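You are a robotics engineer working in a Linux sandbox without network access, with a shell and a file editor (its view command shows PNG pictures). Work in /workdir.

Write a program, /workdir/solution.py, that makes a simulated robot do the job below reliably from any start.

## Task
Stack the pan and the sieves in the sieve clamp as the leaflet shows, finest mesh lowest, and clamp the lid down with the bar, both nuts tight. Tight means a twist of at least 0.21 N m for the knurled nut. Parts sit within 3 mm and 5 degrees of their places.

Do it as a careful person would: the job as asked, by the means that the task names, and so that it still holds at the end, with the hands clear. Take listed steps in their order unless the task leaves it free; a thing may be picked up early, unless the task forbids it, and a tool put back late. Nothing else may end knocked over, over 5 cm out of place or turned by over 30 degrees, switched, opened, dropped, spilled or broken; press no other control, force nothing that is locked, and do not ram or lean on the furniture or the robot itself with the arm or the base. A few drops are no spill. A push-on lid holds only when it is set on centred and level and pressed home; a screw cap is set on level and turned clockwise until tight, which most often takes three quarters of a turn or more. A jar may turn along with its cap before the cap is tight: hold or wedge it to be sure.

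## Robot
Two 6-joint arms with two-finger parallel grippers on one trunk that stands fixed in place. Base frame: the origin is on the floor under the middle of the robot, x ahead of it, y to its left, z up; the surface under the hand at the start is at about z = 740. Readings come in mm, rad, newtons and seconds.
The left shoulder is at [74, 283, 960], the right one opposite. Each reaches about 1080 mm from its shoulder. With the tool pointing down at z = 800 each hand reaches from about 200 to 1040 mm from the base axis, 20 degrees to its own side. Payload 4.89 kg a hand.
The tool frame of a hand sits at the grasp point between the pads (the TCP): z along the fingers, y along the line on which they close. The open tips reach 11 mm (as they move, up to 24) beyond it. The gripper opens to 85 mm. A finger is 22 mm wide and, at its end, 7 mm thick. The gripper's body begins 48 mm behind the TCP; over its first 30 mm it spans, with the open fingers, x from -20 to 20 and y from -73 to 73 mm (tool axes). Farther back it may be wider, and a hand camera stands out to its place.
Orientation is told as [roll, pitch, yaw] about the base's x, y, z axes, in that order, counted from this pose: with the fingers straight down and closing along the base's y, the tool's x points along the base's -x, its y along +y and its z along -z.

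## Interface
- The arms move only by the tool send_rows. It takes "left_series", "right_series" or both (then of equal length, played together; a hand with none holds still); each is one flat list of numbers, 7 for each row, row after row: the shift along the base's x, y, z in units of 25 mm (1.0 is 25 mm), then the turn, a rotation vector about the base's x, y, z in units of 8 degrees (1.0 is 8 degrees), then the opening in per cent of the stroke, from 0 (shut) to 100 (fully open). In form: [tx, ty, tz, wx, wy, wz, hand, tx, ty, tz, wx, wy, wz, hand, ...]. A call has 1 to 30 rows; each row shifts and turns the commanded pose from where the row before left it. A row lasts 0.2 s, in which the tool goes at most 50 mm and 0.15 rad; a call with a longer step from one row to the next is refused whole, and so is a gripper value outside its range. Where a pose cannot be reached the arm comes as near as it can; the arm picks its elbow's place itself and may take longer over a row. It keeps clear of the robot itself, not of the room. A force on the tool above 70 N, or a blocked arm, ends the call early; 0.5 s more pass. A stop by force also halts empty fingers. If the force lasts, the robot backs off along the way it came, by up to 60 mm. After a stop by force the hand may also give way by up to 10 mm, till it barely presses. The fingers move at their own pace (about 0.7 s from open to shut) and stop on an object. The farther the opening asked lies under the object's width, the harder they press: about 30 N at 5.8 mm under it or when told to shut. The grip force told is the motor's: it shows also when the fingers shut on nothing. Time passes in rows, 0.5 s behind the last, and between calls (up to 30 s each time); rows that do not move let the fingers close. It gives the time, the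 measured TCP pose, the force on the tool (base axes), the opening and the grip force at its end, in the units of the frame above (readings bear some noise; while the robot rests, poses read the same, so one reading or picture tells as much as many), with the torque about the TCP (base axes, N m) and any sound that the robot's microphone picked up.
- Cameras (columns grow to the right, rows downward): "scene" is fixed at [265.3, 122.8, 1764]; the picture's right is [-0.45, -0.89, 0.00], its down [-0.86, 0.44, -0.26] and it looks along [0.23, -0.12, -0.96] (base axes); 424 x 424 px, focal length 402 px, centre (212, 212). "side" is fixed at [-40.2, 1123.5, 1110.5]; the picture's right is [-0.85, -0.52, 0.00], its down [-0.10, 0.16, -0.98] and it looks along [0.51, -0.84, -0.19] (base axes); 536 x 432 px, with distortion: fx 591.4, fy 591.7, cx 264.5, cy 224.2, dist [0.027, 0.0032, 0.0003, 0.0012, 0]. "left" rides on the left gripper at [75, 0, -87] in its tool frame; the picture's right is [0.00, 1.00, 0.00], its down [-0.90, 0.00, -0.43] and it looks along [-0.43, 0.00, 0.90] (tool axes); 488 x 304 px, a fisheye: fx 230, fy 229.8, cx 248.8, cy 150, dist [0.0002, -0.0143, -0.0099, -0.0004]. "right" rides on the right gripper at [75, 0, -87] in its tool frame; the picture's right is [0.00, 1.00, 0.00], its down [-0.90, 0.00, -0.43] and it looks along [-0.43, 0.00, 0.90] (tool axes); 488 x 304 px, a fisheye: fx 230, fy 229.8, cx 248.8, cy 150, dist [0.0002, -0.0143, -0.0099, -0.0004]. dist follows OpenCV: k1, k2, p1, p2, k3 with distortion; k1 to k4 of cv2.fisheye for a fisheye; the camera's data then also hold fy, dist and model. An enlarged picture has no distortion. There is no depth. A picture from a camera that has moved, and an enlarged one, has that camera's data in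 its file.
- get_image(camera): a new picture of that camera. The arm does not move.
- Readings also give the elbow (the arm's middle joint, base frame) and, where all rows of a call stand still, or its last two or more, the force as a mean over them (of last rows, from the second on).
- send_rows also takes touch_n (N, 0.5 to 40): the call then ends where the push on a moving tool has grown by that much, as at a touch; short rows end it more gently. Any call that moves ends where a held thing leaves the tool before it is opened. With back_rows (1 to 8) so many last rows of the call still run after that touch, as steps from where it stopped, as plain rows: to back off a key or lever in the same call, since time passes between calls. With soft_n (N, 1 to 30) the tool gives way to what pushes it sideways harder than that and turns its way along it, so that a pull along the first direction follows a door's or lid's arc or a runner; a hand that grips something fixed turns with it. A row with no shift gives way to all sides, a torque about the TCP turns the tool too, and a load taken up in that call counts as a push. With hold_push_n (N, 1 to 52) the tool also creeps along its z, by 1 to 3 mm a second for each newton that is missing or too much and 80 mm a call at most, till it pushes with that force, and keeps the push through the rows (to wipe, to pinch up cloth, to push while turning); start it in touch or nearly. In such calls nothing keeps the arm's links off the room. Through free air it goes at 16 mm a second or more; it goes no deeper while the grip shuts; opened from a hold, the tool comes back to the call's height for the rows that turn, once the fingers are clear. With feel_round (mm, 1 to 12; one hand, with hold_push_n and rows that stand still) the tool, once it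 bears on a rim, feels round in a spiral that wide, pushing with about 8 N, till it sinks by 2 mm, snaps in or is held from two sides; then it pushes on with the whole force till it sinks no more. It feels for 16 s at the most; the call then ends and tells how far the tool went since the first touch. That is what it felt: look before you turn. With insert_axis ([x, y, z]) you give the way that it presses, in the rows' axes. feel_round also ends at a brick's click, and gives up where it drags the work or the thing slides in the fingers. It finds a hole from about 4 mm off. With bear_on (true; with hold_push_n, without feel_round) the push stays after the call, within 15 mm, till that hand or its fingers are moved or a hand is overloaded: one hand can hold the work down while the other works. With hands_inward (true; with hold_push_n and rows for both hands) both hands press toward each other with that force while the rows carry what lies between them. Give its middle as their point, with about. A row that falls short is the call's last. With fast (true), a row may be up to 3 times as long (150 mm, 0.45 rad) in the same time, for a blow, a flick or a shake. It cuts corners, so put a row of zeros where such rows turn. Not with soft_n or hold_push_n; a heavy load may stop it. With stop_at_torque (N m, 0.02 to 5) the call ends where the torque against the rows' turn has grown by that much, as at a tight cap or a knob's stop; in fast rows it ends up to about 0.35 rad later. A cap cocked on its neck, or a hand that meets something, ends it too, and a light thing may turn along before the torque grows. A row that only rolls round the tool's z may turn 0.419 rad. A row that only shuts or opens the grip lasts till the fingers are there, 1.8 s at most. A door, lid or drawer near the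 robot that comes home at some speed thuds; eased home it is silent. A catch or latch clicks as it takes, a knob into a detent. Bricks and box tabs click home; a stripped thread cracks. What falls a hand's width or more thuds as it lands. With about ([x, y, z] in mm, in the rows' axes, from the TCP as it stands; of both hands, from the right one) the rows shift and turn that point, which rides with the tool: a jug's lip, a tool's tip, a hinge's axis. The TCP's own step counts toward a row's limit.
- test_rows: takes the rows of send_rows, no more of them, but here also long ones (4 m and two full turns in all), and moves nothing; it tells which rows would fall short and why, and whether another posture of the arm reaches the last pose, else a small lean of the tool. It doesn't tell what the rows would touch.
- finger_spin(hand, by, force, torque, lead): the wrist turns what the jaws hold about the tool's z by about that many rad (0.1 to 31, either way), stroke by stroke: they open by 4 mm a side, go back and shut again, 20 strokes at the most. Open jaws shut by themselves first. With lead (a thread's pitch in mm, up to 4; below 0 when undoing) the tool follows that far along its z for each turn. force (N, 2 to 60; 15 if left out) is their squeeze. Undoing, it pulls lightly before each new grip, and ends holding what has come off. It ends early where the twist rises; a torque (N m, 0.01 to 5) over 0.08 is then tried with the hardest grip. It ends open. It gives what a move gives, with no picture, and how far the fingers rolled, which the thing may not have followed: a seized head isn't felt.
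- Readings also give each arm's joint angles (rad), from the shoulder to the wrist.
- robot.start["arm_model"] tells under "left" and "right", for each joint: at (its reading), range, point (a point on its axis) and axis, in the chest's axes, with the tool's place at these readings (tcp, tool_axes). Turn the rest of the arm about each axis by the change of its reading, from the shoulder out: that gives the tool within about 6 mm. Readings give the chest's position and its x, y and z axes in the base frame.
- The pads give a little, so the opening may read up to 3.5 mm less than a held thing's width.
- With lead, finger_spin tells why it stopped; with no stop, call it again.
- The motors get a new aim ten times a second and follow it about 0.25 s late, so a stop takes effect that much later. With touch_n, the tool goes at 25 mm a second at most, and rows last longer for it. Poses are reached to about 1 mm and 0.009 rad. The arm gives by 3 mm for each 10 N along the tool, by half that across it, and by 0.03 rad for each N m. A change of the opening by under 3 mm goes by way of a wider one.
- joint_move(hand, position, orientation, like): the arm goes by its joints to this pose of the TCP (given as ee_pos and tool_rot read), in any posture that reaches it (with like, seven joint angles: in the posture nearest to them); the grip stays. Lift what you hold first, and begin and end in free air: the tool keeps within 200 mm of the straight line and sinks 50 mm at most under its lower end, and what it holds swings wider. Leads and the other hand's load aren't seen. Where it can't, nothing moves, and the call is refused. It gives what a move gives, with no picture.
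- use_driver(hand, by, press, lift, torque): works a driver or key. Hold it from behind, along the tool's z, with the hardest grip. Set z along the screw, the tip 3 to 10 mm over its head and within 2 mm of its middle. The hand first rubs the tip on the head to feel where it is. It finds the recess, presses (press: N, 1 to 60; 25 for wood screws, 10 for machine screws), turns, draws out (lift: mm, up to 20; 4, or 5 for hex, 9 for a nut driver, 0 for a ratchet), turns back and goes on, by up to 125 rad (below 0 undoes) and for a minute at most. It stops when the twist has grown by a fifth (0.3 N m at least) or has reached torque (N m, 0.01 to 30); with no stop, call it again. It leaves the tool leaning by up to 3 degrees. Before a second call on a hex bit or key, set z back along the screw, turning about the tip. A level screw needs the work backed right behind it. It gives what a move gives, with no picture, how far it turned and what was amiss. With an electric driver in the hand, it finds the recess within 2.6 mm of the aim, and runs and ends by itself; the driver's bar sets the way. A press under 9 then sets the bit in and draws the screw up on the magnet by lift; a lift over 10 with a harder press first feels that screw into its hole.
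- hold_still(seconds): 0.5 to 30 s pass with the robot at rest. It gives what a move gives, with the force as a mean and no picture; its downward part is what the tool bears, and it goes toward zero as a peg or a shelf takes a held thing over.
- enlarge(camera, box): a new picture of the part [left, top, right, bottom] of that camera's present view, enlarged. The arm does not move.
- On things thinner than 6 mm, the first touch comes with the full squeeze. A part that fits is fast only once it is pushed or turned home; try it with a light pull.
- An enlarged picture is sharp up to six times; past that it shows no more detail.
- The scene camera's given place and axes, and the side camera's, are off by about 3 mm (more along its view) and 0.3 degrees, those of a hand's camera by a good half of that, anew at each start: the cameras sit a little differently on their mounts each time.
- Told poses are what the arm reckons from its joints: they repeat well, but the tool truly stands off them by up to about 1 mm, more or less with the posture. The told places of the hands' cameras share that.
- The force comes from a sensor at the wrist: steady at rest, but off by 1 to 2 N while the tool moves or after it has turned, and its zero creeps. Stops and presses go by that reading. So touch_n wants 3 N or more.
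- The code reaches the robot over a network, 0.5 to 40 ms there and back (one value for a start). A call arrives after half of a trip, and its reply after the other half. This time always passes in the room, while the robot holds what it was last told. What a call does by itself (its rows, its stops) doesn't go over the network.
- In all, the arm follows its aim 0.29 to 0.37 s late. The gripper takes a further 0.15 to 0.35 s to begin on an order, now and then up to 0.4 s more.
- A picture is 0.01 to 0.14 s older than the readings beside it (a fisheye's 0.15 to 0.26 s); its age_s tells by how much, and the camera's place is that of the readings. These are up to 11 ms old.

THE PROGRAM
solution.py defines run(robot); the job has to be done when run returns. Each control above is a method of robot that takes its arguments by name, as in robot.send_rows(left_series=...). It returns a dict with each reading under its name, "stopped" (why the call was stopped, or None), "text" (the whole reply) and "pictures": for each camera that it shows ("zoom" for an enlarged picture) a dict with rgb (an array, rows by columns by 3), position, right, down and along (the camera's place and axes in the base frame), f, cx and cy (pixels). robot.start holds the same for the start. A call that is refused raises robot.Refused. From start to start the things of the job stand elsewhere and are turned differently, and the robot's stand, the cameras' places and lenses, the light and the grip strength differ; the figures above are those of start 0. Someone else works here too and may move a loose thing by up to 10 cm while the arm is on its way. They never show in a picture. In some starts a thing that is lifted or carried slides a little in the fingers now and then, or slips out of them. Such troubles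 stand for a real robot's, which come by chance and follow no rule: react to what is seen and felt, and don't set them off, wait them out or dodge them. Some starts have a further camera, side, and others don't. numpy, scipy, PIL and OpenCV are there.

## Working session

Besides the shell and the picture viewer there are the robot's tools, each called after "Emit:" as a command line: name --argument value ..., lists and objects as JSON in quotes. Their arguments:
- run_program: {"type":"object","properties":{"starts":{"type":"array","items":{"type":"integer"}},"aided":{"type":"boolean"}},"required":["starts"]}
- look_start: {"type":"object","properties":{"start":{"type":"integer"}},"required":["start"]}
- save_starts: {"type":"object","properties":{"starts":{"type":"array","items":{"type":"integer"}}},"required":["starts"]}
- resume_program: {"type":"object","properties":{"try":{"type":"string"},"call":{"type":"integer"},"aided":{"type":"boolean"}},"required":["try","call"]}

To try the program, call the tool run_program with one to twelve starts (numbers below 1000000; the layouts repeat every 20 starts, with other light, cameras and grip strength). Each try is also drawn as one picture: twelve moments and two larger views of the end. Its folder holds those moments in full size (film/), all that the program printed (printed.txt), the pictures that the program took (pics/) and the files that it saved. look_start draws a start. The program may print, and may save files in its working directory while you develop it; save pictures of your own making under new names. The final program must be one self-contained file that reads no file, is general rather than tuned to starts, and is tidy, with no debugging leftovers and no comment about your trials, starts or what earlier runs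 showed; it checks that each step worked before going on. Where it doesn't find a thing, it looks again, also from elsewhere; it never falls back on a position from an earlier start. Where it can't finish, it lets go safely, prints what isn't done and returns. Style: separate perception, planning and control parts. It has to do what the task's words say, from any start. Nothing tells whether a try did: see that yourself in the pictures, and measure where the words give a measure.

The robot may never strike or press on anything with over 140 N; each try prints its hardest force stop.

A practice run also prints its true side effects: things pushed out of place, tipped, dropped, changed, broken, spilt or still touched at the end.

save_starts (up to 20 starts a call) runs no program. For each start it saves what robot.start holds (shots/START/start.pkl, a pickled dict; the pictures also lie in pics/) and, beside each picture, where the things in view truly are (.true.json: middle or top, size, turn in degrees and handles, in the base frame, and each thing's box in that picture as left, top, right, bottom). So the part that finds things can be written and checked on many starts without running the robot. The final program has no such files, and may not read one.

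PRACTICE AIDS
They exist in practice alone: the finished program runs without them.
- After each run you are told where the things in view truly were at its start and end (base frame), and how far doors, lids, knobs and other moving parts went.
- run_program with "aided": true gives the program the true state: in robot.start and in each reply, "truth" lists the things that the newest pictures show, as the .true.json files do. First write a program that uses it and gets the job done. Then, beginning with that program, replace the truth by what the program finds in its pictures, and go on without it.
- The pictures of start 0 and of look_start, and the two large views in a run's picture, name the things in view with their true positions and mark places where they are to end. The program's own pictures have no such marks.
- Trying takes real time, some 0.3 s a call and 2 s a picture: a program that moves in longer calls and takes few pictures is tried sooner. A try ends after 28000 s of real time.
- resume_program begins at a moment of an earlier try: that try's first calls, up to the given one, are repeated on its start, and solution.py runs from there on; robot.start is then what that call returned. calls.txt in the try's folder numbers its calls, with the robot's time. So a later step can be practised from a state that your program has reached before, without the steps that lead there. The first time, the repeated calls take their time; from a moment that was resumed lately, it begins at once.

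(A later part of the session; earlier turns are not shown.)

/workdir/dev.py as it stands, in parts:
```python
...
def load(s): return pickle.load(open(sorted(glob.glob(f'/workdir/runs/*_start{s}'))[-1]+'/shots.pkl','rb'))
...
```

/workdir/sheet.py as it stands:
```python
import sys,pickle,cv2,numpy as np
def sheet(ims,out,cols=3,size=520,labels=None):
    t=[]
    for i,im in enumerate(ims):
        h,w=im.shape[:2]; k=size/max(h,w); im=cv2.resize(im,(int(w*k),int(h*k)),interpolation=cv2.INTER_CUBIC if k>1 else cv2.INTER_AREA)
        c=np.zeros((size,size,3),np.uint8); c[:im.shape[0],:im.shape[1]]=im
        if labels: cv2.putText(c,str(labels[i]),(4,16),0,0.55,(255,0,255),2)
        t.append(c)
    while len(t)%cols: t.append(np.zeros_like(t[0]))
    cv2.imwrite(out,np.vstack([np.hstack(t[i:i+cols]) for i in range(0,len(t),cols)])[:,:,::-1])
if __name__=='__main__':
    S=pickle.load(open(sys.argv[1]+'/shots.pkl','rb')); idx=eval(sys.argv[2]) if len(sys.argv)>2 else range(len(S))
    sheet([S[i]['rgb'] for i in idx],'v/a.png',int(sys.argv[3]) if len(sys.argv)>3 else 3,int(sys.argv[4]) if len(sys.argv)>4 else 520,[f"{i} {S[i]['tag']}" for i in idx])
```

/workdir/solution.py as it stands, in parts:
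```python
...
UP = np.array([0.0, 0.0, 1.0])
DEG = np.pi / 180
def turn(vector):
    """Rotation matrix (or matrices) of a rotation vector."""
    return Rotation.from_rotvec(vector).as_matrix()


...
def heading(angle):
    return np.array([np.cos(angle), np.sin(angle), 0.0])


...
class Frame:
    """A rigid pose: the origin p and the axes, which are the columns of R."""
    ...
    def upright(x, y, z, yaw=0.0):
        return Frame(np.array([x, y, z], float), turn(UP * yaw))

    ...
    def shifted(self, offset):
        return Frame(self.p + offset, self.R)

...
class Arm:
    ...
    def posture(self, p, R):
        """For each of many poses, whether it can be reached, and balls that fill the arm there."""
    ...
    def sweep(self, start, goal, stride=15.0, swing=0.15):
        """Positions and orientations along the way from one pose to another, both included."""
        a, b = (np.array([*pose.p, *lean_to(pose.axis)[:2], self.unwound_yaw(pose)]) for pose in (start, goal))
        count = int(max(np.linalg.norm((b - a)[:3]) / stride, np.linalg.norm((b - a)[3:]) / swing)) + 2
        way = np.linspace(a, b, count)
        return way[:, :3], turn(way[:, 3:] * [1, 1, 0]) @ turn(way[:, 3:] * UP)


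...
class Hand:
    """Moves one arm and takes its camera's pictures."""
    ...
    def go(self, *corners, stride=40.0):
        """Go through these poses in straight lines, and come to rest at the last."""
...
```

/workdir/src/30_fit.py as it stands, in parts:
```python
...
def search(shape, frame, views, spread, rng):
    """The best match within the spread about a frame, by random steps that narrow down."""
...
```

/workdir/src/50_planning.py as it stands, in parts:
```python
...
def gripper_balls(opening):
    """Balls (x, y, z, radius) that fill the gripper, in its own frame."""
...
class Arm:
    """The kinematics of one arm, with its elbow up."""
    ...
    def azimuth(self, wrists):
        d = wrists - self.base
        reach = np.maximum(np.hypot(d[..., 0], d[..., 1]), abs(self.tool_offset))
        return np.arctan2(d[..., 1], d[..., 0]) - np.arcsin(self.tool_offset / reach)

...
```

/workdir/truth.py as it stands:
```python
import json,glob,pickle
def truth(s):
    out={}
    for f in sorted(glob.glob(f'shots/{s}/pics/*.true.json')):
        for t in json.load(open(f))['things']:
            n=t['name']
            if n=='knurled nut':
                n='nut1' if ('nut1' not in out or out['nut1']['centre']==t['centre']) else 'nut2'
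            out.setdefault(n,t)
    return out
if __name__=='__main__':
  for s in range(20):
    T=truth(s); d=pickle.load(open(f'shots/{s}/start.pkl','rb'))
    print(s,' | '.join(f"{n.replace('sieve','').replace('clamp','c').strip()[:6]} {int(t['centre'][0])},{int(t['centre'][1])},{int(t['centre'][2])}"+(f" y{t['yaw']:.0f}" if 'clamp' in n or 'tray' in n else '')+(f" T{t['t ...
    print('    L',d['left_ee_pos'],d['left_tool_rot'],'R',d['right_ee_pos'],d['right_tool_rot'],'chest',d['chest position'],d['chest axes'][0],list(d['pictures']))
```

```bash
cd /workdir && grep -B6 -A12 "TOPPLE FAILED something" runs/019_start100/printed.txt | cut -c1-170; echo ======; grep -B8 -A45 "TOPPLE FAILED the fingers" runs/019_start104/printed.txt | cut -c1-170; echo =====;  grep -B7 -A9 "TOPPLED orange" runs/019_start109/printed.txt | cut -c1-170
```

```text
    go 1 l [291.  134.1 808.2] yaw -70 tilt 45.0 F[-0.1, 0.0, -0.5] w 75.6 t 238.5   err [-0.3  0.4 -0.6]
  fit#21 measure_hold<g SIEVE p[-10.   -0.1  -4.8] d[ 0.4 -0.1 -0.7] tilt 43.7 yaw -10.0 sup 0.96/135 0.1s
  hold [-10.   -0.1  -4.8] tilt 43.7 yaw -10.0
set_aside left real 227
    go 3 l [290.8 143.7 833.3] yaw 18 tilt 46.0 F[-1.6, 2.8, -4.7] w 75.6 t 244.3   err [ 0.5 -1.4 -0.2]
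    feel l [291.2 143.8 802.4] yaw 18 tilt 46.0 F[0.6, 0.1, 0.1] w 75.6 t 247.0  
TOPPLE FAILED something lies where the red sieve was to be set down
back_off real 235
    go 1 l [290.3 144.2 827.2] yaw 18 tilt 46.0 F[-0.2, 0.5, -0.2] w 75.6 t 249.1   err [-0.9  0.4 -0.2]
survey real 236
TOPPLE FAILED the left arm has no free way
back_off real 236
    go 1 l [290.4 144.2 852.4] yaw 18 tilt 46.0 F[0.1, 0.5, -0.5] w 75.6 t 251.2   err [0.1 0.  0.2]
set_aside left real 238
    go 3 l [297.1 138.8 809.4] yaw -28 tilt 43.4 F[0.9, -1.0, 3.7] w 75.1 t 256.4   err [ 0.8 -0.3 -0.1]
    feel l [296.9 138.8 764.8] yaw -28 tilt 43.4 F[-0.4, -0.1, -0.3] w 75.1 t 259.7 stopped in row 14 (left hand): the force on the tool changed by as muc 
    open 85 l [296.9 138.8 764.9] yaw -28 tilt 43.4 F[0.0, 0.1, -0.5] w 85.2 t 261.0  
    go 1 l [334.4 118.3 809.8] yaw -28 tilt 43.4 F[-0.5, -0.2, -0.3] w 85.2 t 263.5   err [ 0.2  0.  -0.1]
    go 3 l [250.  500.2 900.6] yaw -90 tilt 0.2 F[0.6, -3.2, -0.3] w 85.2 t 268.1   err [0.  0.2 0.6]
======
    open 85.0 l [229.4  76.1 868.1] yaw -44 tilt 0.3 F[0.3, 0.1, -0.3] w 85.2 t 223.5  
  fit#19 inspect SIEVE p[281.9  28.6 766.6] d[ 0.9  0.6 -1.4] tilt 0.6 yaw 6.7 sup 0.97/202 1.3s
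    open 85 l [229.4  76.1 868.1] yaw -44 tilt 0.3 F[0.3, 0.1, -0.3] w 85.2 t 223.5  
    go 3 l [235.9  58.  807.4] yaw -33 tilt 45.0 F[0.4, 0.8, -0.1] w 85.2 t 228.8   err [ 0.2 -0.9  0.3]
  fit#20 refit<hover SIEVE p[281.4  28.9 767. ] d[-0.5  0.3  0.4] tilt 0.4 yaw 6.7 sup 0.82/233 0.2s
    go 1 l [238.9  57.2 804.1] yaw -33 tilt 45.0 F[0.3, 0.6, 0.7] w 85.2 t 229.8   err [-13.2   9.1  16.9]
    feel l [238.9  57.2 804.1] yaw -33 tilt 45.0 F[0.2, -0.1, -0.2] w 85.2 t 230.6  
    open 0 l [238.9  57.  804.1] yaw -33 tilt 45.0 F[0.4, -0.2, -0.5] w 0.0 t 232.6  
TOPPLE FAILED the fingers did not close on the pan
back_off real 219
    go 1 l [239.5  56.6 828.2] yaw -33 tilt 45.0 F[0.5, 0.4, -0.3] w 0.0 t 234.7   err [ 0.6 -0.4 -0.9]
pick second nut real 220
    go 3 l [339.8 205.5 859.8] yaw -15 tilt 0.3 F[-0.4, -0.9, -0.8] w 0.0 t 240.8   err [-0.4 -0.   0.8]
    open 85.0 l [339.8 205.5 859.8] yaw -15 tilt 0.3 F[-0.3, -0.5, -0.4] w 85.2 t 242.7  
  fit#21 inspect NUT p[407.7 186.1 741.5] d[ -0.1  -1.1 -17.5] tilt 179.1 yaw 162.2 sup 0.99/168 1.9s
    open 40 l [339.8 205.5 859.8] yaw -15 tilt 0.3 F[-0.4, -0.9, -0.6] w 40.5 t 246.6  
    go 3 l [472.2 197.2 807.1] yaw 10 tilt 46.8 F[-0.9, -1.2, -1.0] w 40.5 t 250.9   err [ 0.5  0.1 -0.8]
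  fit#22 refit<hover NUT p[409.9 185.7 740.5] d[ 2.2 -0.4 -1. ] tilt 179.0 yaw -150.8 sup 1.00/167 0.2s
    go 1 l [450.  193.  787.8] yaw 10 tilt 44.9 F[-0.8, -1.2, -1.1] w 40.5 t 252.8   err [-0.3  0.2  0.6]
    feel l [427.1 188.2 763.7] yaw 10 tilt 44.9 F[0.4, 0.4, 0.9] w 40.5 t 255.4 stopped in row 10 (left hand): the force on the tool changed by as muc 
    open 0 l [428.5 188.5 766.1] yaw 10 tilt 45.0 F[2.1, -0.4, 6.3] w 26.9 t 256.8  
    go 1 l [427.  188.7 808.2] yaw 10 tilt 44.9 F[-0.1, -0.2, -1.0] w 26.4 t 259.0   err [-1.5  0.2 -2.9]
  fit#23 measure_hold<g NUT p[  5.   -0.  -34.2] d[ 1.  -0.  -7.2] tilt 130.4 yaw -170.0 sup 1.00/120 0.2s
  hold [  5.   -0.  -34.2] tilt 130.4 yaw -170.0
set_aside left real 241
    go 3 l [385.9 172.6 822.9] yaw 31 tilt 40.3 F[0.9, 0.5, -0.4] w 26.4 t 264.2   err [-0.7 -0.2  0.1]
TOPPLE FAILED the second nut left the fingers
back_off real 247
    open 29.6 l [386.2 173.  778.7] yaw 31 tilt 40.3 F[0.0, 0.5, 0.1] w 29.9 t 269.4  
    go 1 l [386.5 173.1 802.3] yaw 31 tilt 40.3 F[-0.4, -0.3, 0.1] w 29.9 t 271.4   err [ 0.3  0.1 -1.4]
left: the left arm has no free way
back_off real 249
    go 1 l [385.9 172.9 827.5] yaw 31 tilt 40.3 F[0.0, -0.1, 0.0] w 29.9 t 273.5   err [-0.6 -0.2  0.2]
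    go 3 l [263.  316.5 868.8] yaw 3 tilt 0.2 F[-1.0, 0.1, -0.3] w 29.9 t 277.4   err [  13.  -183.5  -31.2]
    go 3 l [263.  316.5 868.8] yaw 3 tilt 0.2 F[-0.8, 0.1, -0.2] w 29.9 t 278.6   err [  13.  -183.5  -31.2]
    go 3 l [263.  316.5 868.8] yaw 3 tilt 0.2 F[-0.7, 0.1, -0.6] w 29.9 t 279.9   err [  13.  -183.5  -31.2]
left: the left arm fell short
back_off real 254
    go 1 l [263.  316.4 894.1] yaw 3 tilt 0.2 F[-0.8, 0.2, -0.6] w 29.9 t 281.9   err [ 0.  -0.1  0.3]
    go 3 l [258.1 382.6 896.6] yaw -30 tilt 0.2 F[-0.8, 0.7, 0.0] w 29.9 t 283.9   err [   8.1 -117.4   -3.4]
    go 3 l [258.3 382.6 896.9] yaw -30 tilt 0.2 F[-0.4, 0.5, 0.5] w 29.9 t 285.2   err [   8.3 -117.4   -3.1]
    go 3 l [258.3 382.6 896.9] yaw -30 tilt 0.2 F[-0.3, 0.8, -0.1] w 29.9 t 286.4   err [   8.3 -117.4   -3.1]
left: the left arm fell short
back_off real 258
    go 1 l [258.2 382.3 921.5] yaw -30 tilt 0.2 F[-0.5, 0.8, -0.2] w 29.9 t 288.4   err [-0.1 -0.3 -0.4]
    go 3 l [257.7 390.8 920.2] yaw -34 tilt 0.1 F[-0.1, 0.1, -0.1] w 29.9 t 289.7   err [   7.7 -109.2   20.2]
    go 3 l [257.8 390.9 920.2] yaw -34 tilt 0.2 F[-0.5, 0.2, 0.1] w 29.9 t 290.9   err [   7.8 -109.1   20.2]
    go 3 l [257.8 390.9 920.2] yaw -34 tilt 0.2 F[-0.3, 0.5, 0.1] w 29.9 t 292.2   err [   7.8 -109.1   20.2]
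left: the left arm fell short
back_off real 262
    go 1 l [257.3 390.6 945. ] yaw -34 tilt 0.2 F[-0.6, 1.0, -0.3] w 29.9 t 294.2   err [-0.5 -0.3 -0.2]
    go 3 l [256.2 415.4 934.6] yaw -47 tilt 0.3 F[-0.7, 0.6, 0.1] w 29.9 t 295.8   err [  6.2 -84.6  34.6]
    go 3 l [256.2 415.3 934.6] yaw -47 tilt 0.3 F[-0.4, 0.6, 0.2] w 29.9 t 297.1   err [  6.2 -84.7  34.6]
    go 3 l [256.2 415.3 934.6] yaw -47 tilt 0.3 F[-0.7, 0.1, 0.4] w 29.9 t 298.3   err [  6.2 -84.7  34.6]
=====
  fit#33 measure_hold<g SIEVE p[ -7.4  -0.1 -23.2] d[ 0.4 -0.1 -1. ] tilt 136.9 yaw -30.0 sup 0.91/148 0.2s
  hold [ -7.4  -0.1 -23.2] tilt 136.9 yaw -30.0
set_aside left real 324
    go 3 l [351.7 -58.9 807.3] yaw -45 tilt 42.9 F[-0.8, 7.4, 2.4] w 75.7 t 371.2   err [ 0.1 -0.4  0.3]
    feel l [352.  -58.9 762.3] yaw -45 tilt 42.9 F[-0.4, -0.2, 0.8] w 75.7 t 374.6 stopped in row 14 (left hand): the force on the tool changed by as muc 
    open 85 l [352.  -58.9 762.3] yaw -45 tilt 42.9 F[-0.6, 0.0, 0.4] w 85.2 t 375.8  
    go 1 l [322.2 -29.3 807. ] yaw -45 tilt 42.9 F[0.5, 0.3, 0.0] w 85.2 t 378.2   err [-0.2  0.  -0.3]
TOPPLED orange sieve 180
survey real 332
orange sieve: the left arm has no free way
back_off real 332
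    go 1 l [322.3 -29.6 831.9] yaw -45 tilt 42.9 F[0.2, 0.0, -0.7] w 85.2 t 380.3   err [ 0.1 -0.3 -0.1]
survey real 333
orange sieve: the left arm has no free way
back_off real 333
    go 1 l [322.3 -29.6 857.2] yaw -45 tilt 42.9 F[0.1, 0.0, -0.1] w 85.2 t 382.4   err [0.  0.  0.3]
survey real 334
```

```bash
cd /workdir && tail -30 runs/019_start104/calls.txt | cut -c1-260; grep -h "fell short\|no free way" runs/01[5678]*/printed.txt | sort | uniq -c; cat ex/base.py | head -60
```

```text
111 250.9 s send_rows
112 250.9 s enlarge
113 252.8 s send_rows
114 255.4 s send_rows
115 256.8 s send_rows
116 259.0 s send_rows
117 259.0 s enlarge
118 264.2 s send_rows
119 267.5 s send_rows
120 269.4 s send_rows
121 271.4 s send_rows
122 273.5 s send_rows
123 276.4 s send_rows
124 277.4 s send_rows
125 278.6 s send_rows
126 279.9 s send_rows
127 281.9 s send_rows
128 283.9 s send_rows
129 285.2 s send_rows
130 286.4 s send_rows
131 288.4 s send_rows
132 289.7 s send_rows
133 290.9 s send_rows
134 292.2 s send_rows
135 294.2 s send_rows
136 295.8 s send_rows
137 297.1 s send_rows
138 298.3 s send_rows
139 300.3 s send_rows
140 303.8 s send_rows
     13 bar: the left arm has no free way
      1 blue sieve: the left arm has no free way
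      1 green sieve: the left arm has no free way
      8 left: the left arm has no free way
import numpy as np, cv2, time, pickle, os
from scipy.spatial.transform import Rotation as Rot
R0=np.diag([-1.,1,-1])
def Rt(rpy): return Rot.from_euler('xyz',rpy).as_matrix()@R0
def Ryaw(d): return Rt([0,0,np.radians(d)])
class B:
    def __init__(s,robot):
        s.r=robot; s.last=robot.start; s.g={'left':100,'right':100}; s.shots=[]
    def pose(s,h): return np.array(s.last[h+'_ee_pos']),Rt(s.last[h+'_tool_rot'])
    def move(s,h,p,R=None,g=None,v=45,**kw):
        p0,R_=s.pose(h)
        if R is None: R=R_
        if g is not None: s.g[h]=g
        d=np.array(p,float)-p0; w=Rot.from_matrix(R@R_.T).as_rotvec()
        n=int(max(1,np.ceil(np.linalg.norm(d)/v),np.ceil(np.linalg.norm(w)/0.14)))
        row=list(d/n/25)+list(np.degrees(w)/n/8)+[s.g[h]]
        while n>0:
            t=time.time()
            s.last=s.r.send_rows(**{h+'_series':[float(x) for x in row*min(n,30)]},**kw); n-=30
        q,Q=s.pose(h)
        print('move',h,np.round(p,1),'err',np.round(q-p,2),np.round(Rot.from_matrix(Q@R.T).as_rotvec(),4),'F',s.last[h+'_wrist_force'],'T',s.last[h+'_torque'],'w',s.last[h+'_width'],s.last[h+'_grasp_force'],s.last['stopped'],'t',s.last['time_s'],'real %.1f'%(time.time()-t),list(s.last.get('pictures',{})))
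    def zoom(s,c,box,tag=''):
        r=s.r.enlarge(camera=c,box=box); p=dict(r['pictures']['zoom']); p['tag']=tag; p['cam']=c;p['box']=box
        p['read']={k:v for k,v in s.last.items() if k not in('pictures','text','arm_model')}
        s.shots.append(p); return p
    def img(s,c,tag=''):
        r=s.r.get_image(camera=c); p=dict(r['pictures'][c]); p['tag']=tag; p['cam']=c
        p['read']={k:v for k,v in s.last.items() if k not in('pictures','text','arm_model')}
        s.shots.append(p); return p
    def save(s): pickle.dump(s.shots,open('shots.pkl','wb'))
def proj(p,X):
    d=np.array(X,float)-p['position']; c=np.array([d@p['right'],d@p['down'],d@p['along']])
    if p.get('model')=='fisheye':
        r=np.hypot(c[0],c[1]); th=np.arctan2(r,c[2]); k=p['dist']
        t=th*(1+k[0]*th**2+k[1]*th**4+k[2]*th**6+k[3]*th**8); return np.array([p['cx']+p['f']*t*c[0]/r,p['cy']+p['fy']*t*c[1]/r])
    return np.array([p['cx']+p['f']*c[0]/c[2],p['cy']+p['f']*c[1]/c[2]])
def boxat(p,X,half):
    u=proj(p,X); return [int(u[0]-half),int(u[1]-half),int(u[0]+half),int(u[1]+half)]
```

View /workdir/runs/019_start104/film.png

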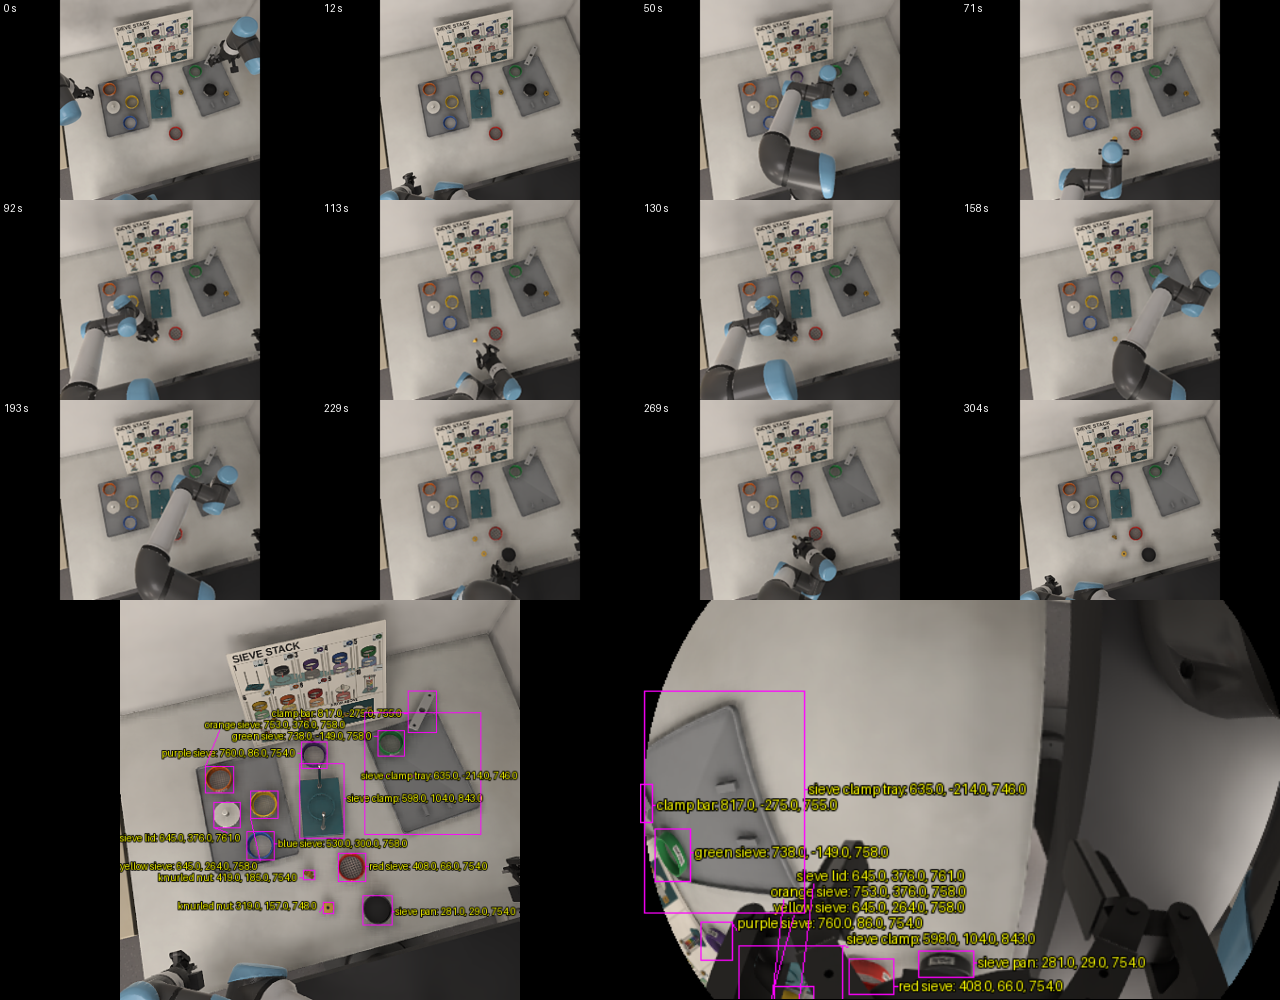

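```bash
cd /workdir && cat src/*.py > solution.py && cat >> solution.py <<'E'

def run(robot):
    import pickle,time
    rng=np.random.default_rng(1); out=[]
    hands=[Hand(robot,s) for s in ('left','right')]
    print(robot.start['arm_model'])
    for h in hands: h.go(h.rest.shifted(UP*150),h.rest)
    for k,h in enumerate(hands):
        home=Frame.upright(*(h.arm.base*[1,1,0]+[420,-100*(1-2*k),960])); h.go(h.rest.shifted(UP*150),home.shifted(UP*90),home); t=time.time(); n=0
        while n<900 and time.time()-t<500:
            p=np.array([rng.uniform(170,520),rng.uniform(-450,450)+150*(1-2*k),rng.uniform(765,1080)])
            lean=heading(rng.uniform(0,7))*(rng.uniform(0,55)*DEG if rng.random()<0.6 else 0)
            goal=Frame(p,turn(lean)@turn(UP*rng.uniform(-3,3)))
            P,R=h.arm.sweep(h.pose,goal,25,0.13)
            ok=h.arm.posture(P,R)[0]
            if len(P)>31 or not ok[:len(ok)*2//3].all(): continue
            turns=Rotation.from_matrix(R[1:]@R[:-1].transpose(0,2,1)).as_rotvec()
            rows=np.hstack([np.diff(P,axis=0)/25,turns/(8*DEG),np.full((len(turns),1),100)])
            try: r=robot.test_rows(**{h.side+'_series':[float(x) for x in rows.ravel()]})
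            except Exception as e: print(e); continue
            out.append((h.side,P,R,{k:v for k,v in r.items() if k!='pictures'})); n+=1
        h.go(home.shifted(UP*90),h.rest.shifted(UP*150),h.rest)
    pickle.dump(out,open('map.pkl','wb')); print(len(out)); print(' '*2400+'.')
E
```

```text
(no output)
```

Emit:
run_program --starts '[104]'

```text
start 104: the program ran to its end; ended at 41 s after 1806 calls; force stops 0; side effects: none; picture: runs/020_start104/film.png
truly, at the start (base frame, mm): sieve clamp middle [598.0, 104.0, 843.0], turned 170.0 degrees; sieve pan middle [604.0, -198.0, 758.0], turned -152.0 degrees; purple sieve middle [760.0, 86.0, 754.0], turned -1.0 degrees; blue sieve middle [530.0, 300.0, 758.0], turned 15.0 degrees; green sieve middle [738.0, -149.0, 758.0], turned -85.0 degrees; yellow sieve middle [645.0, 264.0, 758.0], turned -90.0 degrees; orange sieve middle [753.0, 376.0, 758.0], turned -90.0 degrees; red sieve middle [408.0, 66.0, 754.0], turned -83.0 degrees; sieve lid middle [645.0, 376.0, 761.0], turned -90.0 degrees; clamp bar middle [817.0, -275.0, 755.0], turned -42.0 degrees; knurled nut middle [561.0, -286.0, 752.0], turned -74.0 degrees; knurled nut middle [635.0, -30.0, 748.0], turned 142.0 degrees; sieve clamp tray middle [635.0, -214.0, 746.0], turned -85.0 degrees; sieve tray middle [645.0, 320.0, 745.0], turned -90.0 degrees; sieve stack leaflet middle [925.0, 45.0, 873.0], turned -90.0 degrees
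truly, at the end (base frame, mm): sieve clamp middle [598.0, 104.0, 843.0], turned 170.0 degrees; sieve pan middle [604.0, -198.0, 758.0], turned -152.0 degrees; purple sieve middle [760.0, 86.0, 754.0], turned -1.0 degrees; blue sieve middle [530.0, 300.0, 758.0], turned 15.0 degrees; green sieve middle [738.0, -149.0, 758.0], turned -85.0 degrees; yellow sieve middle [645.0, 264.0, 758.0], turned -90.0 degrees; orange sieve middle [753.0, 376.0, 758.0], turned -90.0 degrees; red sieve middle [408.0, 66.0, 754.0], turned -83.0 degrees; sieve lid middle [645.0, 376.0, 761.0], turned -90.0 degrees; clamp bar middle [817.0, -275.0, 755.0], turned -42.0 degrees; knurled nut middle [561.0, -286.0, 752.0], turned -74.0 degrees; knurled nut middle [635.0, -30.0, 748.0], turned 142.0 degrees; sieve clamp tray middle [635.0, -214.0, 746.0], turned -85.0 degrees
.8], 'tool_axes': [[-1.0, 0.0001, -0.0002], [0.0001, 1.0, 0.0001], [0.0002, 0.0001, -1.0]]}}
1800
                                                                                                                                                                                                                                                                                                                                                                                                                                                                                                                                                                                                                                                                                                                                                                                                                                                                                                                                                                                                                                                                                                                                                                                                                                                                                                                                                                                                                                                                                          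                                                                                                                                                                                                                                                                                                                                                                                                                                                                                                                                                                                                                                                                                                                                                                                                                                                                                                                                                                                                      .
```

```bash
cd /workdir && head -c 2500 runs/020_start104/printed.txt; cat > ex/t.py <<'E'
import pickle,re,collections
D=pickle.load(open('runs/020_start104/map.pkl','rb'))
print(D[0][3].keys())
c=collections.Counter(re.sub(r'[\d.]+','#',d[3]['text'])[:330] for d in D)
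for k,v in c.most_common(14): print(v,k)
print([d[3] for d in D if 'short' in d[3]['text']][:1])
E
python3 ex/t.py
```

```text
{'left': {'at': [-0.3091, 0.22742, 0.0, 1.64585, 1.87239, 1.56957, -0.30683], 'range': [[-2.96706, 2.96706], [-1.65806, 1.95477], [0.0, 0.0], [0.03491, 2.86234], [-1.15192, 4.76475], [-2.96706, 2.96706], [-3.05433, 3.05433]], 'point': [[60.0, 420.0, 0.0], [102.0, 288.5, 0.0], [102.0, 288.5, 0.0], [153.4, 442.5, 414.1], [509.9, 556.3, 297.3], [548.5, 435.3, 297.3], [643.7, 465.6, 197.2]], 'axis': [[0.0, 0.0, -1.0], [-0.3042, 0.9526, 0.0], [0.0, 0.0, 0.0], [-0.3042, 0.9526, 0.0], [0.3042, -0.9526, 0.0], [0.9526, 0.3042, -0.0009], [0.0004, 0.0015, 1.0]], 'slides': [False, False, False, False, False, False, False], 'tcp': [643.7, 465.4, 55.2], 'tool_axes': [[-1.0, -0.0024, 0.0004], [-0.0024, 1.0, -0.0015], [-0.0004, -0.0015, -1.0]]}, 'right': {'at': [0.11956, 0.35989, 0.0, 1.51931, 1.87937, 1.5708, 0.11973], 'range': [[-2.96706, 2.96706], [-1.65806, 1.95477], [0.0, 0.0], [0.03491, 2.86234], [-1.15192, 4.76475], [-2.96706, 2.96706], [-3.05433, 3.05433]], 'point': [[60.0, -420.0, 0.0], [43.6, -283.0, 0.0], [43.6, -283.0, 0.0], [207.7, -395.2, 397.8], [578.6, -350.7, 278.8], [563.5, -224.6, 278.8], [662.8, -212.7, 178.9]], 'axis': [[0.0, 0.0, 1.0], [-0.1192, 0.9929, 0.0], [0.0, 0.0, 0.0], [-0.1192, 0.9929, 0.0], [0.1192, -0.9929, 0.0], [-0.9929, -0.1192, -0.0002], [0.0002, 0.0001, -1.0]], 'slides': [False, False, False, False, False, False, False], 'tcp': [662.8, -212.6, 36.8], 'tool_axes': [[-1.0, 0.0001, -0.0002], [0.0001, 1.0, 0.0001], [0.0002, 0.0001, -1.0]]}}
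1800
                                                                                                                                                                                                                                                                                                                                                                                                                                                                                                                                                                                                                                                                                                                                                                                                                                                                                                                                                                                                                                                     dict_keys(['stopped', 'text', 'every row is in reach'])
1493 every row is in reach
11 left hand would fall short: row # (row #: joint # at its end (# is at the shoulder); short by # mm and # rad; another posture of the arm reaches the last pose)
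9 right hand would fall short: row # (row #: joint # at its end (# is at the shoulder); short by # mm and # rad; another posture of the arm reaches the last pose)
8 right hand would fall short: row # (row #: the arm would meet the robot's body; short by # mm and # rad; no clear posture reaches the last pose from here; it does with the tool turned by [-#, #, #] rad about the base axes)
8 right hand would fall short: row #, # (row #: the arm would meet the other arm; short by # mm and # rad; no clear posture reaches the last pose from here; it does with the tool turned by [-#, #, #] rad about the base axes)
7 left hand would fall short: row #, # (row #: the arm would meet the robot's body; short by # mm and # rad; no clear posture reaches the last pose from here; it does with the tool turned by [#, #, #] rad about the base axes)
7 left hand would fall short: row # (row #: the arm would meet the robot's body; short by # mm and # rad; no clear posture reaches the last pose from here; it does with the tool turned by [-#, #, #] rad about the base axes)
7 right hand would fall short: row # (row #: the arm would meet the robot's body; short by # mm and # rad; no clear posture reaches the last pose from here; it does with the tool turned by [-#, -#, #] rad about the base axes)
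6 left hand would fall short: row #, #, #, #, #, # (row #: the arm would meet the other arm; short by # mm and # rad; no clear posture reaches the last pose from here)
6 right hand would fall short: row #, # (row #: the arm would meet the other arm; short by # mm and # rad; no clear posture reaches the last pose from here; it does with the tool turned by [#, #, #] rad about the base axes)
5 left hand would fall short: row # (row #: the arm would meet the other arm; short by # mm and # rad; no clear posture reaches the last pose from here; it does with the tool turned by [-#, -#, #] rad about the base axes)
5 right hand would fall short: row #, #, #, # (row #: the arm would meet the other arm; short by # mm and # rad; no clear posture reaches the last pose from here)
5 right hand would fall short: row #, # (row #: the arm would meet the robot's body; short by # mm and # rad; another posture of the arm reaches the last pose)
5 right hand would fall short: row # (row #: the arm would meet the other arm; short by # mm and # rad; no clear posture reaches the last pose from here; it does with the tool turned by [-#, #, #] rad about the base axes)
[{'stopped': None, 'text': "left hand would fall short: row 14, 15, 16 (row 14: the arm would meet the robot's body; short by 16.0 mm and 0.105 rad; no clear posture reaches the last pose from here; it does with the tool turned by [0.035, 0.209, 0.157] rad about the base axes)", 'left hand would fall short': "row 14, 15, 16 (row 14: the arm would meet the robot's body; short by 16.0 mm and 0.105 rad; no clear posture reaches the last pose from here; it does with the tool turned by [0.035, 0.209, 0.157] rad about the base axes)"}]
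```

```bash
cd /workdir && cat > ex/m.py <<'E'
exec(open('dev.py').read())
import re,collections
D=pickle.load(open('runs/020_start104/map.pkl','rb'))
st=pickle.load(open(sorted(glob.glob('shots/*/start.pkl'))[0],'rb'))
chest=Frame(np.array(st['chest position']),np.array(st['chest axes']).T)
ARM={s:Arm(st['arm_model'][s],chest) for s in('left','right')}
REC={s:[] for s in ARM}
for side,P,R,r in D:
    m=re.search(r'\(row (\d+): ([^;]*);',r['text']); k=int(m[1]) if m else len(P)
    for i in range(max(1,k-6),k): REC[side].append((P[i],R[i],'ok'))
    if m: REC[side].append((P[k],R[k],m[2][:28]))
E
cat > ex/t.py <<'E'
exec(open('ex/m.py').read())
import matplotlib; matplotlib.use('Agg'); import matplotlib.pyplot as plt
fig,ax=plt.subplots(2,3,figsize=(18,11))
for r,(s,a) in enumerate(ARM.items()):
    P=np.array([x[0] for x in REC[s]]);R=np.array([x[1] for x in REC[s]]);why=np.array([x[2] for x in REC[s]])
    ok,balls=a.posture(P,R); print(s,collections.Counter(zip(why,ok)))
    W=P+a.tool*R[:,:,2]; F=balls[:,7,:3]; S=balls[:,9,:3]
    for w in sorted(set(why),key=lambda w:w!='ok'):
        m=(why==w)&ok
        for c,X in enumerate((P,S,F)): ax[r,c].scatter(X[m,0],X[m,1],s=4 if w=='ok' else 16,label=w,c='0.7' if w=='ok' else None); ax[r,c].set_aspect(1); ax[r,c].set_title(s+' '+['tcp','second','first'][c]); ax[r,c].grid(True)
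    ax[r,0].legend(fontsize=8)
plt.tight_layout(); plt.savefig('v/a.png',dpi=80)
E
python3 ex/t.py
```

```text
Traceback (most recent call last):
  File "/workdir/ex/t.py", line 2, in <module>
    import matplotlib; matplotlib.use('Agg'); import matplotlib.pyplot as plt
    ^^^^^^^^^^^^^^^^^
ModuleNotFoundError: No module named 'matplotlib'
```

```bash
cd /workdir && cat > ex/t.py <<'E'
exec(open('ex/m.py').read())
rows=[]
COL={'ok':(200,200,200)}; pal=[(255,0,0),(0,160,0),(0,0,255),(255,140,0),(200,0,200),(0,180,180),(0,0,0)]
for r,(s,a) in enumerate(ARM.items()):
    P=np.array([x[0] for x in REC[s]]);R=np.array([x[1] for x in REC[s]]);why=np.array([x[2] for x in REC[s]])
    ok,balls=a.posture(P,R); print(s,dict(collections.Counter(zip(why.tolist(),ok.tolist()))))
    F=balls[:,7,:3]; S=balls[:,9,:3]; ims=[]
    for X in (P,S,F):
        im=np.full((650,400,3),255,'u1')
        for g in range(-600,700,100): cv2.line(im,(0,325-g//2),(400,325-g//2),(230,230,255)); cv2.line(im,(100+g//2,0),(100+g//2,650),(230,230,255) if g else (0,0,0))
        for w in sorted(set(why),key=lambda w:w!='ok'):
            if w not in COL: COL[w]=pal[len(COL)-1]
            for x in X[(why==w)&ok]: cv2.circle(im,(int(100+x[0]/2),int(325-x[1]/2)),1 if w=='ok' else 3,COL[w],-1)
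        ims.append(im)
    rows.append(np.hstack(ims))
print(COL); cv2.imwrite('v/a.png',np.vstack(rows)[...,::-1])
E
python3 ex/t.py
```

```text
left {('ok', True): 5279, ('ok', False): 113, ('the arm would meet the robot', False): 48, ('the arm would meet the other', True): 43, ('joint 6 at its end (1 is at ', False): 17, ('the arm would meet the robot', True): 23, ('joint 3 at its end (1 is at ', False): 8}
right {('ok', True): 5283, ('the arm would meet the robot', False): 58, ('the arm would meet the other', True): 63, ('the arm would meet the robot', True): 25, ('the arm would meet the other', False): 7, ('ok', False): 105, ('joint 3 at its end (1 is at ', False): 3, ('joint 6 at its end (1 is at ', False): 12}
{'ok': (200, 200, 200), np.str_('joint 6 at its end (1 is at '): (255, 0, 0), np.str_('the arm would meet the other'): (0, 160, 0), np.str_('the arm would meet the robot'): (0, 0, 255), np.str_('joint 3 at its end (1 is at '): (255, 140, 0)}
```

View /workdir/v/a.png

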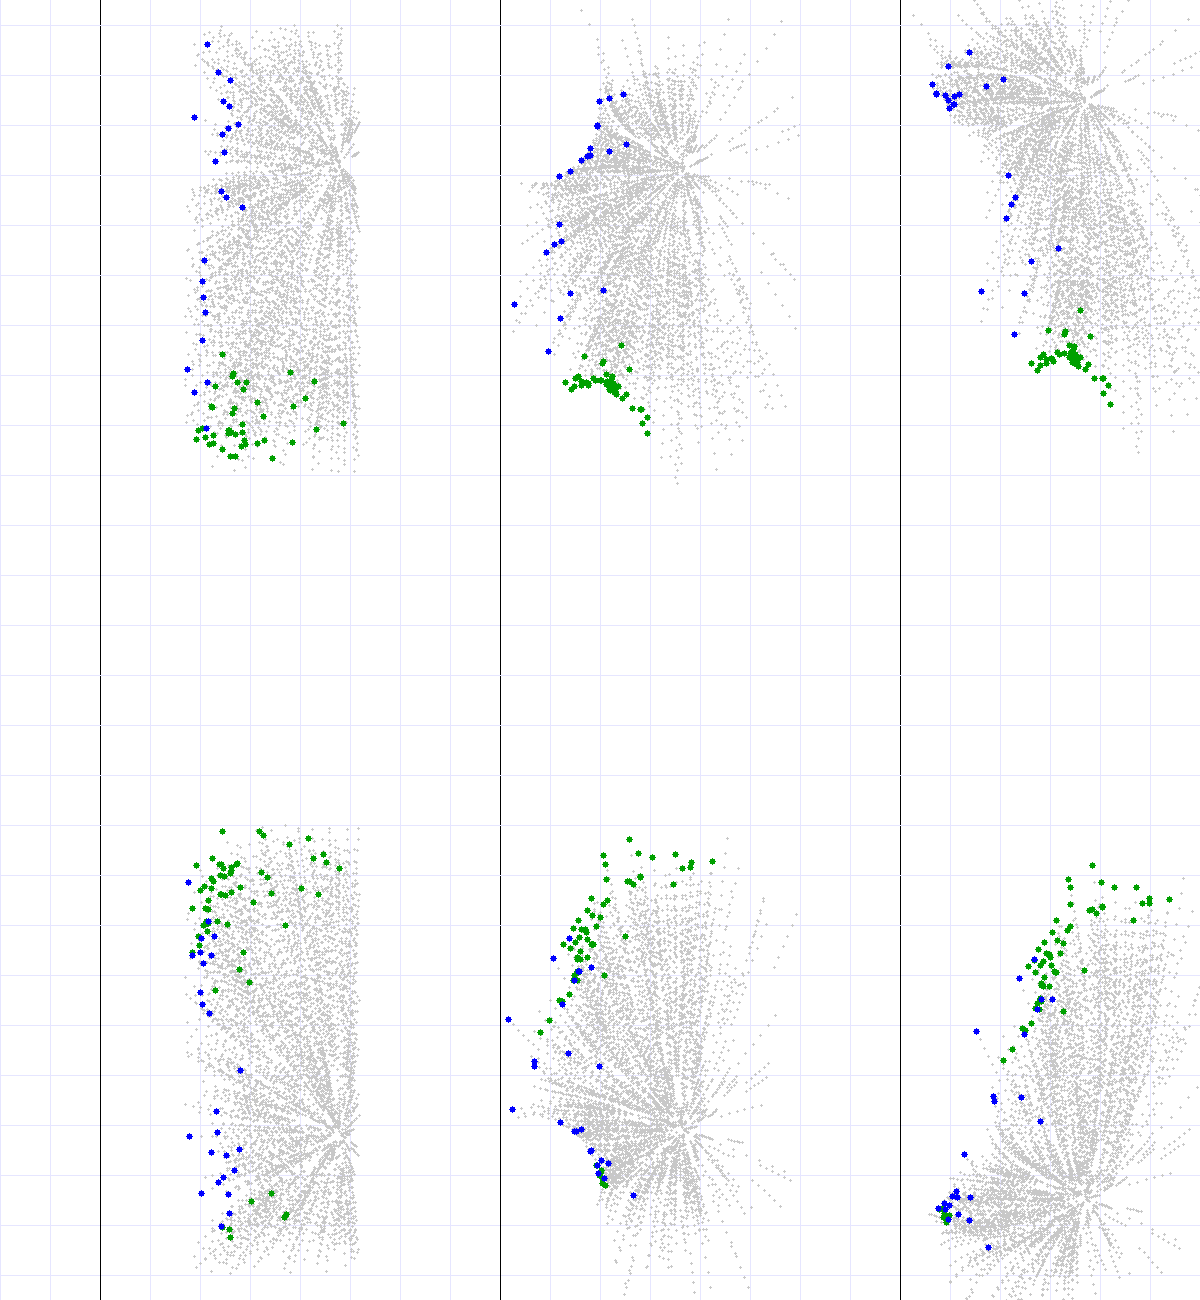

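```bash
cd /workdir && cat > ex/t.py <<'E'
exec(open('ex/m.py').read())
np.set_printoptions(precision=0,suppress=True,linewidth=200)
G=gripper_balls(85)
def allballs(a,P,R):
    ok,balls=a.posture(P,R)
    g=np.concatenate([P[:,None]+G[:,:3]@R.transpose(0,2,1),np.broadcast_to(G[:,3:],(len(P),len(G),1))],2)
    return ok,balls,g
def seg(X,a,b):
    d=(b-a)[:,None]; t=np.clip(((X[...,:3]-a[:,None])*d).sum(-1)/(d*d).sum(-1),0,1); return np.linalg.norm(X[...,:3]-a[:,None]-t[...,None]*d,axis=-1)-X[...,3]
for s,a in ARM.items():
    P=np.array([x[0] for x in REC[s]]);R=np.array([x[1] for x in REC[s]]);why=np.array([x[2] for x in REC[s]])
    ok,balls,g=allballs(a,P,R); X=np.concatenate([g,balls[:,7:]],1)
    az=a.azimuth(P+a.tool*R[:,:,2]); across=np.stack([-np.sin(az),np.cos(az),0*az],1)
    sh=a.base+a.shoulder_offset*across; el=balls[:,6,:3]+(a.shoulder_offset-a.forearm_offset)*across
    B=np.tile(a.base,(len(P),1))
    f={'upper':seg(X,sh,el).min(1),'sh':seg(X,B,sh).min(1),'col':seg(X,B,B-UP*300).min(1),'fore':seg(g,balls[:,0,:3],balls[:,7,:3]).min(1),
       'xlow':np.where(X[...,2]-X[...,3]<800,X[...,0]-X[...,3],999).min(1),'x':(X[...,0]-X[...,3]).min(1)}
    print(s,a.base,a.shoulder_offset,a.forearm_offset,a.tool_offset,list(f))
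    F=np.array(list(f.values())).T; good=(why=='ok')&ok
    print(' ok min',F[good].min(0),'0.5%',np.percentile(F[good],0.5,axis=0))
    for i in np.nonzero(ok&np.char.endswith(why,'robot'))[0]: print('  ',F[i],P[i],'tilt',round(np.degrees(np.arccos(R[i,2,2]))))
    r=Hand.RESTS[s]; ok,b,g=allballs(a,r.p[None],r.R[None]); print(' rest',b[0].tolist())
E
python3 ex/t.py | cut -c1-700
```

```text
left [ 60. 420. 960.] -138.0023020803648 -7.031421125027206 -133.9788314366096 ['upper', 'sh', 'col', 'fore', 'xlow', 'x']
 ok min [ 80.  80. 102.  43. 165. -22.] 0.5% [ 96. 103. 126.  83. 217.  19.]
   [175. 198. 216. 128. 154.  45.] [211.  24. 794.] tilt 15
   [167. 190. 208. 131. 151.  62.] [206.  54. 808.] tilt 7
   [ 78.  78. 141. 132. 999.  65.] [250. 346. 896.] tilt 0
   [ 54.  54. 133. 132. 999.  47.] [260. 437. 893.] tilt 0
   [256. 308. 326. 149. 224. 137.] [ 189. -134.  804.] tilt 39
   [ 71.  71. 131. 132. 999.  51.] [257. 394. 899.] tilt 0
   [ 75.  75. 176. 142. 999.  63.] [252. 255. 949.] tilt 22
   [108. 103. 141. 135. 999.  27.] [261. 489. 942.] tilt 7
   [102.  69.  82. 122. 999. 129.] [190. 415. 894.] tilt 31
   [ 70.  70. 123. 137. 999.  93.] [246. 381. 859.] tilt 42/workdir/ex/t.py:21: RuntimeWarning: invalid value encountered in arccos
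  for i in np.nonzero(ok&np.char.endswith(why,'robot'))[0]: print('  ',F[i],P[i],'tilt',round(np.degrees(np.arccos(R[i,2,2]))))
Traceback (most recent call last):
  File "/workdir/ex/t.py", line 21, in <module>
    for i in np.nonzero(ok&np.char.endswith(why,'robot'))[0]: print('  ',F[i],P[i],'tilt',round(np.degrees(np.arccos(R[i,2,2]))))
                                                                                          ~~~~~^^^^^^^^^^^^^^^^^^^^^^^^^^^^^^^^^
ValueError: cannot convert float NaN to integer
```

```bash
cd /workdir && sed -i 's/np.arccos(R\[i,2,2\])/np.arccos(min(1,R[i,2,2]))/' ex/t.py && python3 ex/t.py | cut -c1-700
```

```text
left [ 60. 420. 960.] -138.0023020803648 -7.031421125027206 -133.9788314366096 ['upper', 'sh', 'col', 'fore', 'xlow', 'x']
 ok min [ 80.  80. 102.  43. 165. -22.] 0.5% [ 96. 103. 126.  83. 217.  19.]
   [175. 198. 216. 128. 154.  45.] [211.  24. 794.] tilt 15
   [167. 190. 208. 131. 151.  62.] [206.  54. 808.] tilt 7
   [ 78.  78. 141. 132. 999.  65.] [250. 346. 896.] tilt 0
   [ 54.  54. 133. 132. 999.  47.] [260. 437. 893.] tilt 0
   [256. 308. 326. 149. 224. 137.] [ 189. -134.  804.] tilt 39
   [ 71.  71. 131. 132. 999.  51.] [257. 394. 899.] tilt 0
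   [ 75.  75. 176. 142. 999.  63.] [252. 255. 949.] tilt 22
   [108. 103. 141. 135. 999.  27.] [261. 489. 942.] tilt 7
   [102.  69.  82. 122. 999. 129.] [190. 415. 894.] tilt 31
   [ 70.  70. 123. 137. 999.  93.] [246. 381. 859.] tilt 42
   [280. 350. 368. 132. 149.  73.] [174. -89. 802.] tilt 0
   [126. 143. 161. 132. 152.  71.] [208. 129. 775.] tilt 0
   [312. 410. 427. 125. 159.  49.] [ 213. -207.  811.] tilt 22
   [167. 191. 208. 132. 150.  76.] [205.  87. 804.] tilt 0
   [ 86.  86. 139. 135. 999.  53.] [246. 448. 943.] tilt 25
   [ 87.  86. 143. 132. 999.  20.] [215. 561. 900.] tilt 0
   [ 79.  79. 119. 132. 999.  54.] [231. 326. 891.] tilt 0
   [ 69.  69. 133. 148. 999.  63.] [284. 234. 911.] tilt 43
   [252. 305. 322. 132. 157.  93.] [206. -32. 808.] tilt 0
   [ 77.  77. 165. 141. 999. 163.] [242. 267. 932.] tilt 42
   [ 77.  73. 119. 132. 999.  75.] [278. 401. 865.] tilt 0
   [262. 310. 324. 111. 139. -20.] [ 215. -115.  807.] tilt 45
   [114. 114. 172. 132. 999.  28.] [ 237.  506. 1033.] tilt 0
 rest [[-53.68056121087329, 178.32619325012905, 1220.7634195710914, 45.0], [-28.028316474457206, 229.38462988961192, 1206.8763254304963, 45.0], [-2.3760717380411194, 280.4430665290948, 1192.9892312899015, 45.0], [23.276172998374975, 331.50150316857764, 1179.1021371493064, 45.0], [48.92841773479108, 382.5599398080605, 1165.2150430087115, 45.0], [74.58066247120718, 433.61837644754337, 1151.3279488681164, 45.0], [-83.80062748435175, 129.51243269261477, 1234.6505137116862, 62.0], [82.7465158880265, 472.1466863711357, 1142.0698861077199, 45.0], [148.39999634858924, 439.1617526477728, 1142.0698861077199, 45.0], [198.38380548912158, 397.2627064771599, 1142.0698861077199, 48.0], [225.3199184727443, 
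right [  60. -420.  960.] 138.0054620808704 7.024261123881591 133.96307143408794 ['upper', 'sh', 'col', 'fore', 'xlow', 'x']
 ok min [ 82.  80.  92.  57. 152. -21.] 0.5% [ 92. 100. 122.  87. 203.  33.]
   [ 85.  85. 105. 132. 999.  45.] [ 258. -439.  898.] tilt 0
   [ 74.  74. 161. 138. 999.  97.] [ 233. -273.  935.] tilt 18
   [ 70.  70.  86. 126. 999.  54.] [ 204. -436.  920.] tilt 15
   [173. 199. 216. 146. 150. 148.] [200. -36. 793.] tilt 33
   [ 85.  85. 160. 132. 999.  59.] [ 253. -362.  957.] tilt 0
   [144. 175. 173. 114. 142.  20.] [223.  38. 819.] tilt 51
   [300. 390. 408. 120. 155.  58.] [230.  77. 776.] tilt 24
   [176. 202. 220. 132. 163.  89.] [219. -77. 793.] tilt 0
   [ 76.  76. 160. 139. 999.  51.] [ 270. -391. 1019.] tilt 27
   [ 87.  87. 164. 130. 999.  70.] [ 224. -356.  996.] tilt 8
   [319. 439. 457. 133. 162.  79.] [178. 186. 793.] tilt 3
   [220. 259. 276.  91. 151. -31.] [206. -59. 793.] tilt 47
   [ 89.  86. 137. 133. 999. 131.] [ 247. -405.  872.] tilt 34
   [ 93.  68.  83. 108. 999. -23.] [ 180. -323.  887.] tilt 38
   [ 82.  82. 160. 132. 999.  67.] [ 235. -315.  935.] tilt 0
   [299. 392. 409. 133. 148. 134.] [202.  73. 791.] tilt 13
   [ 89.  89. 142. 132. 999.  45.] [ 259. -477.  934.] tilt 0
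   [293. 381. 397. 127. 152. 110.] [207.  23. 794.] tilt 19
   [ 66.  66. 123. 132. 999.  33.] [ 244. -502.  878.] tilt 0
   [134. 149. 165.  86. 135.  22.] [ 282. -190.  768.] tilt 46
   [ 53.  53. 151. 140. 999.  73.] [ 280. -348.  886.] tilt 24
   [293. 376. 394. 132. 161. 111.] [217. 106. 791.] tilt 0
   [ 76.  76. 120. 130. 999.  94.] [ 237. -416.  840.] tilt 17
   [248. 298. 316. 132. 160.  77.] [185.  39. 778.] tilt 0
   [282. 356. 373. 130. 148. 101.] [201.  44. 777.] tilt 10
 rest [[-161.07878323911675, -412.7501416457261, 1261.7573830071478, 45.0], [-106.20651669183829, -412.77532759884537, 1240.632968415741, 45.0], [-51.33425014455986, -412.8005135519646, 1219.5085538243343, 45.0], [3.5380164027186254, -412.8256995050839, 1198.3841392329273, 45.0], [58.41028294999708, -412.85088545820315, 1177.2597246415205, 45.0], [113.28254949727554, -412.87607141132236, 1156.1353100501137, 45.0], [-215.95334474813552, -417.72495516592187, 1282.8817975985546, 62.0], [149.85947060531382, -422.8928609933653, 1142.0523669891759, 45.0], [149.89319250009697, -349.4234635773083, 1142.0523669891759, 45.0], [134.92232605145438, -285.9471802226605, 1142.0523669891759, 48.0], [194.922
```

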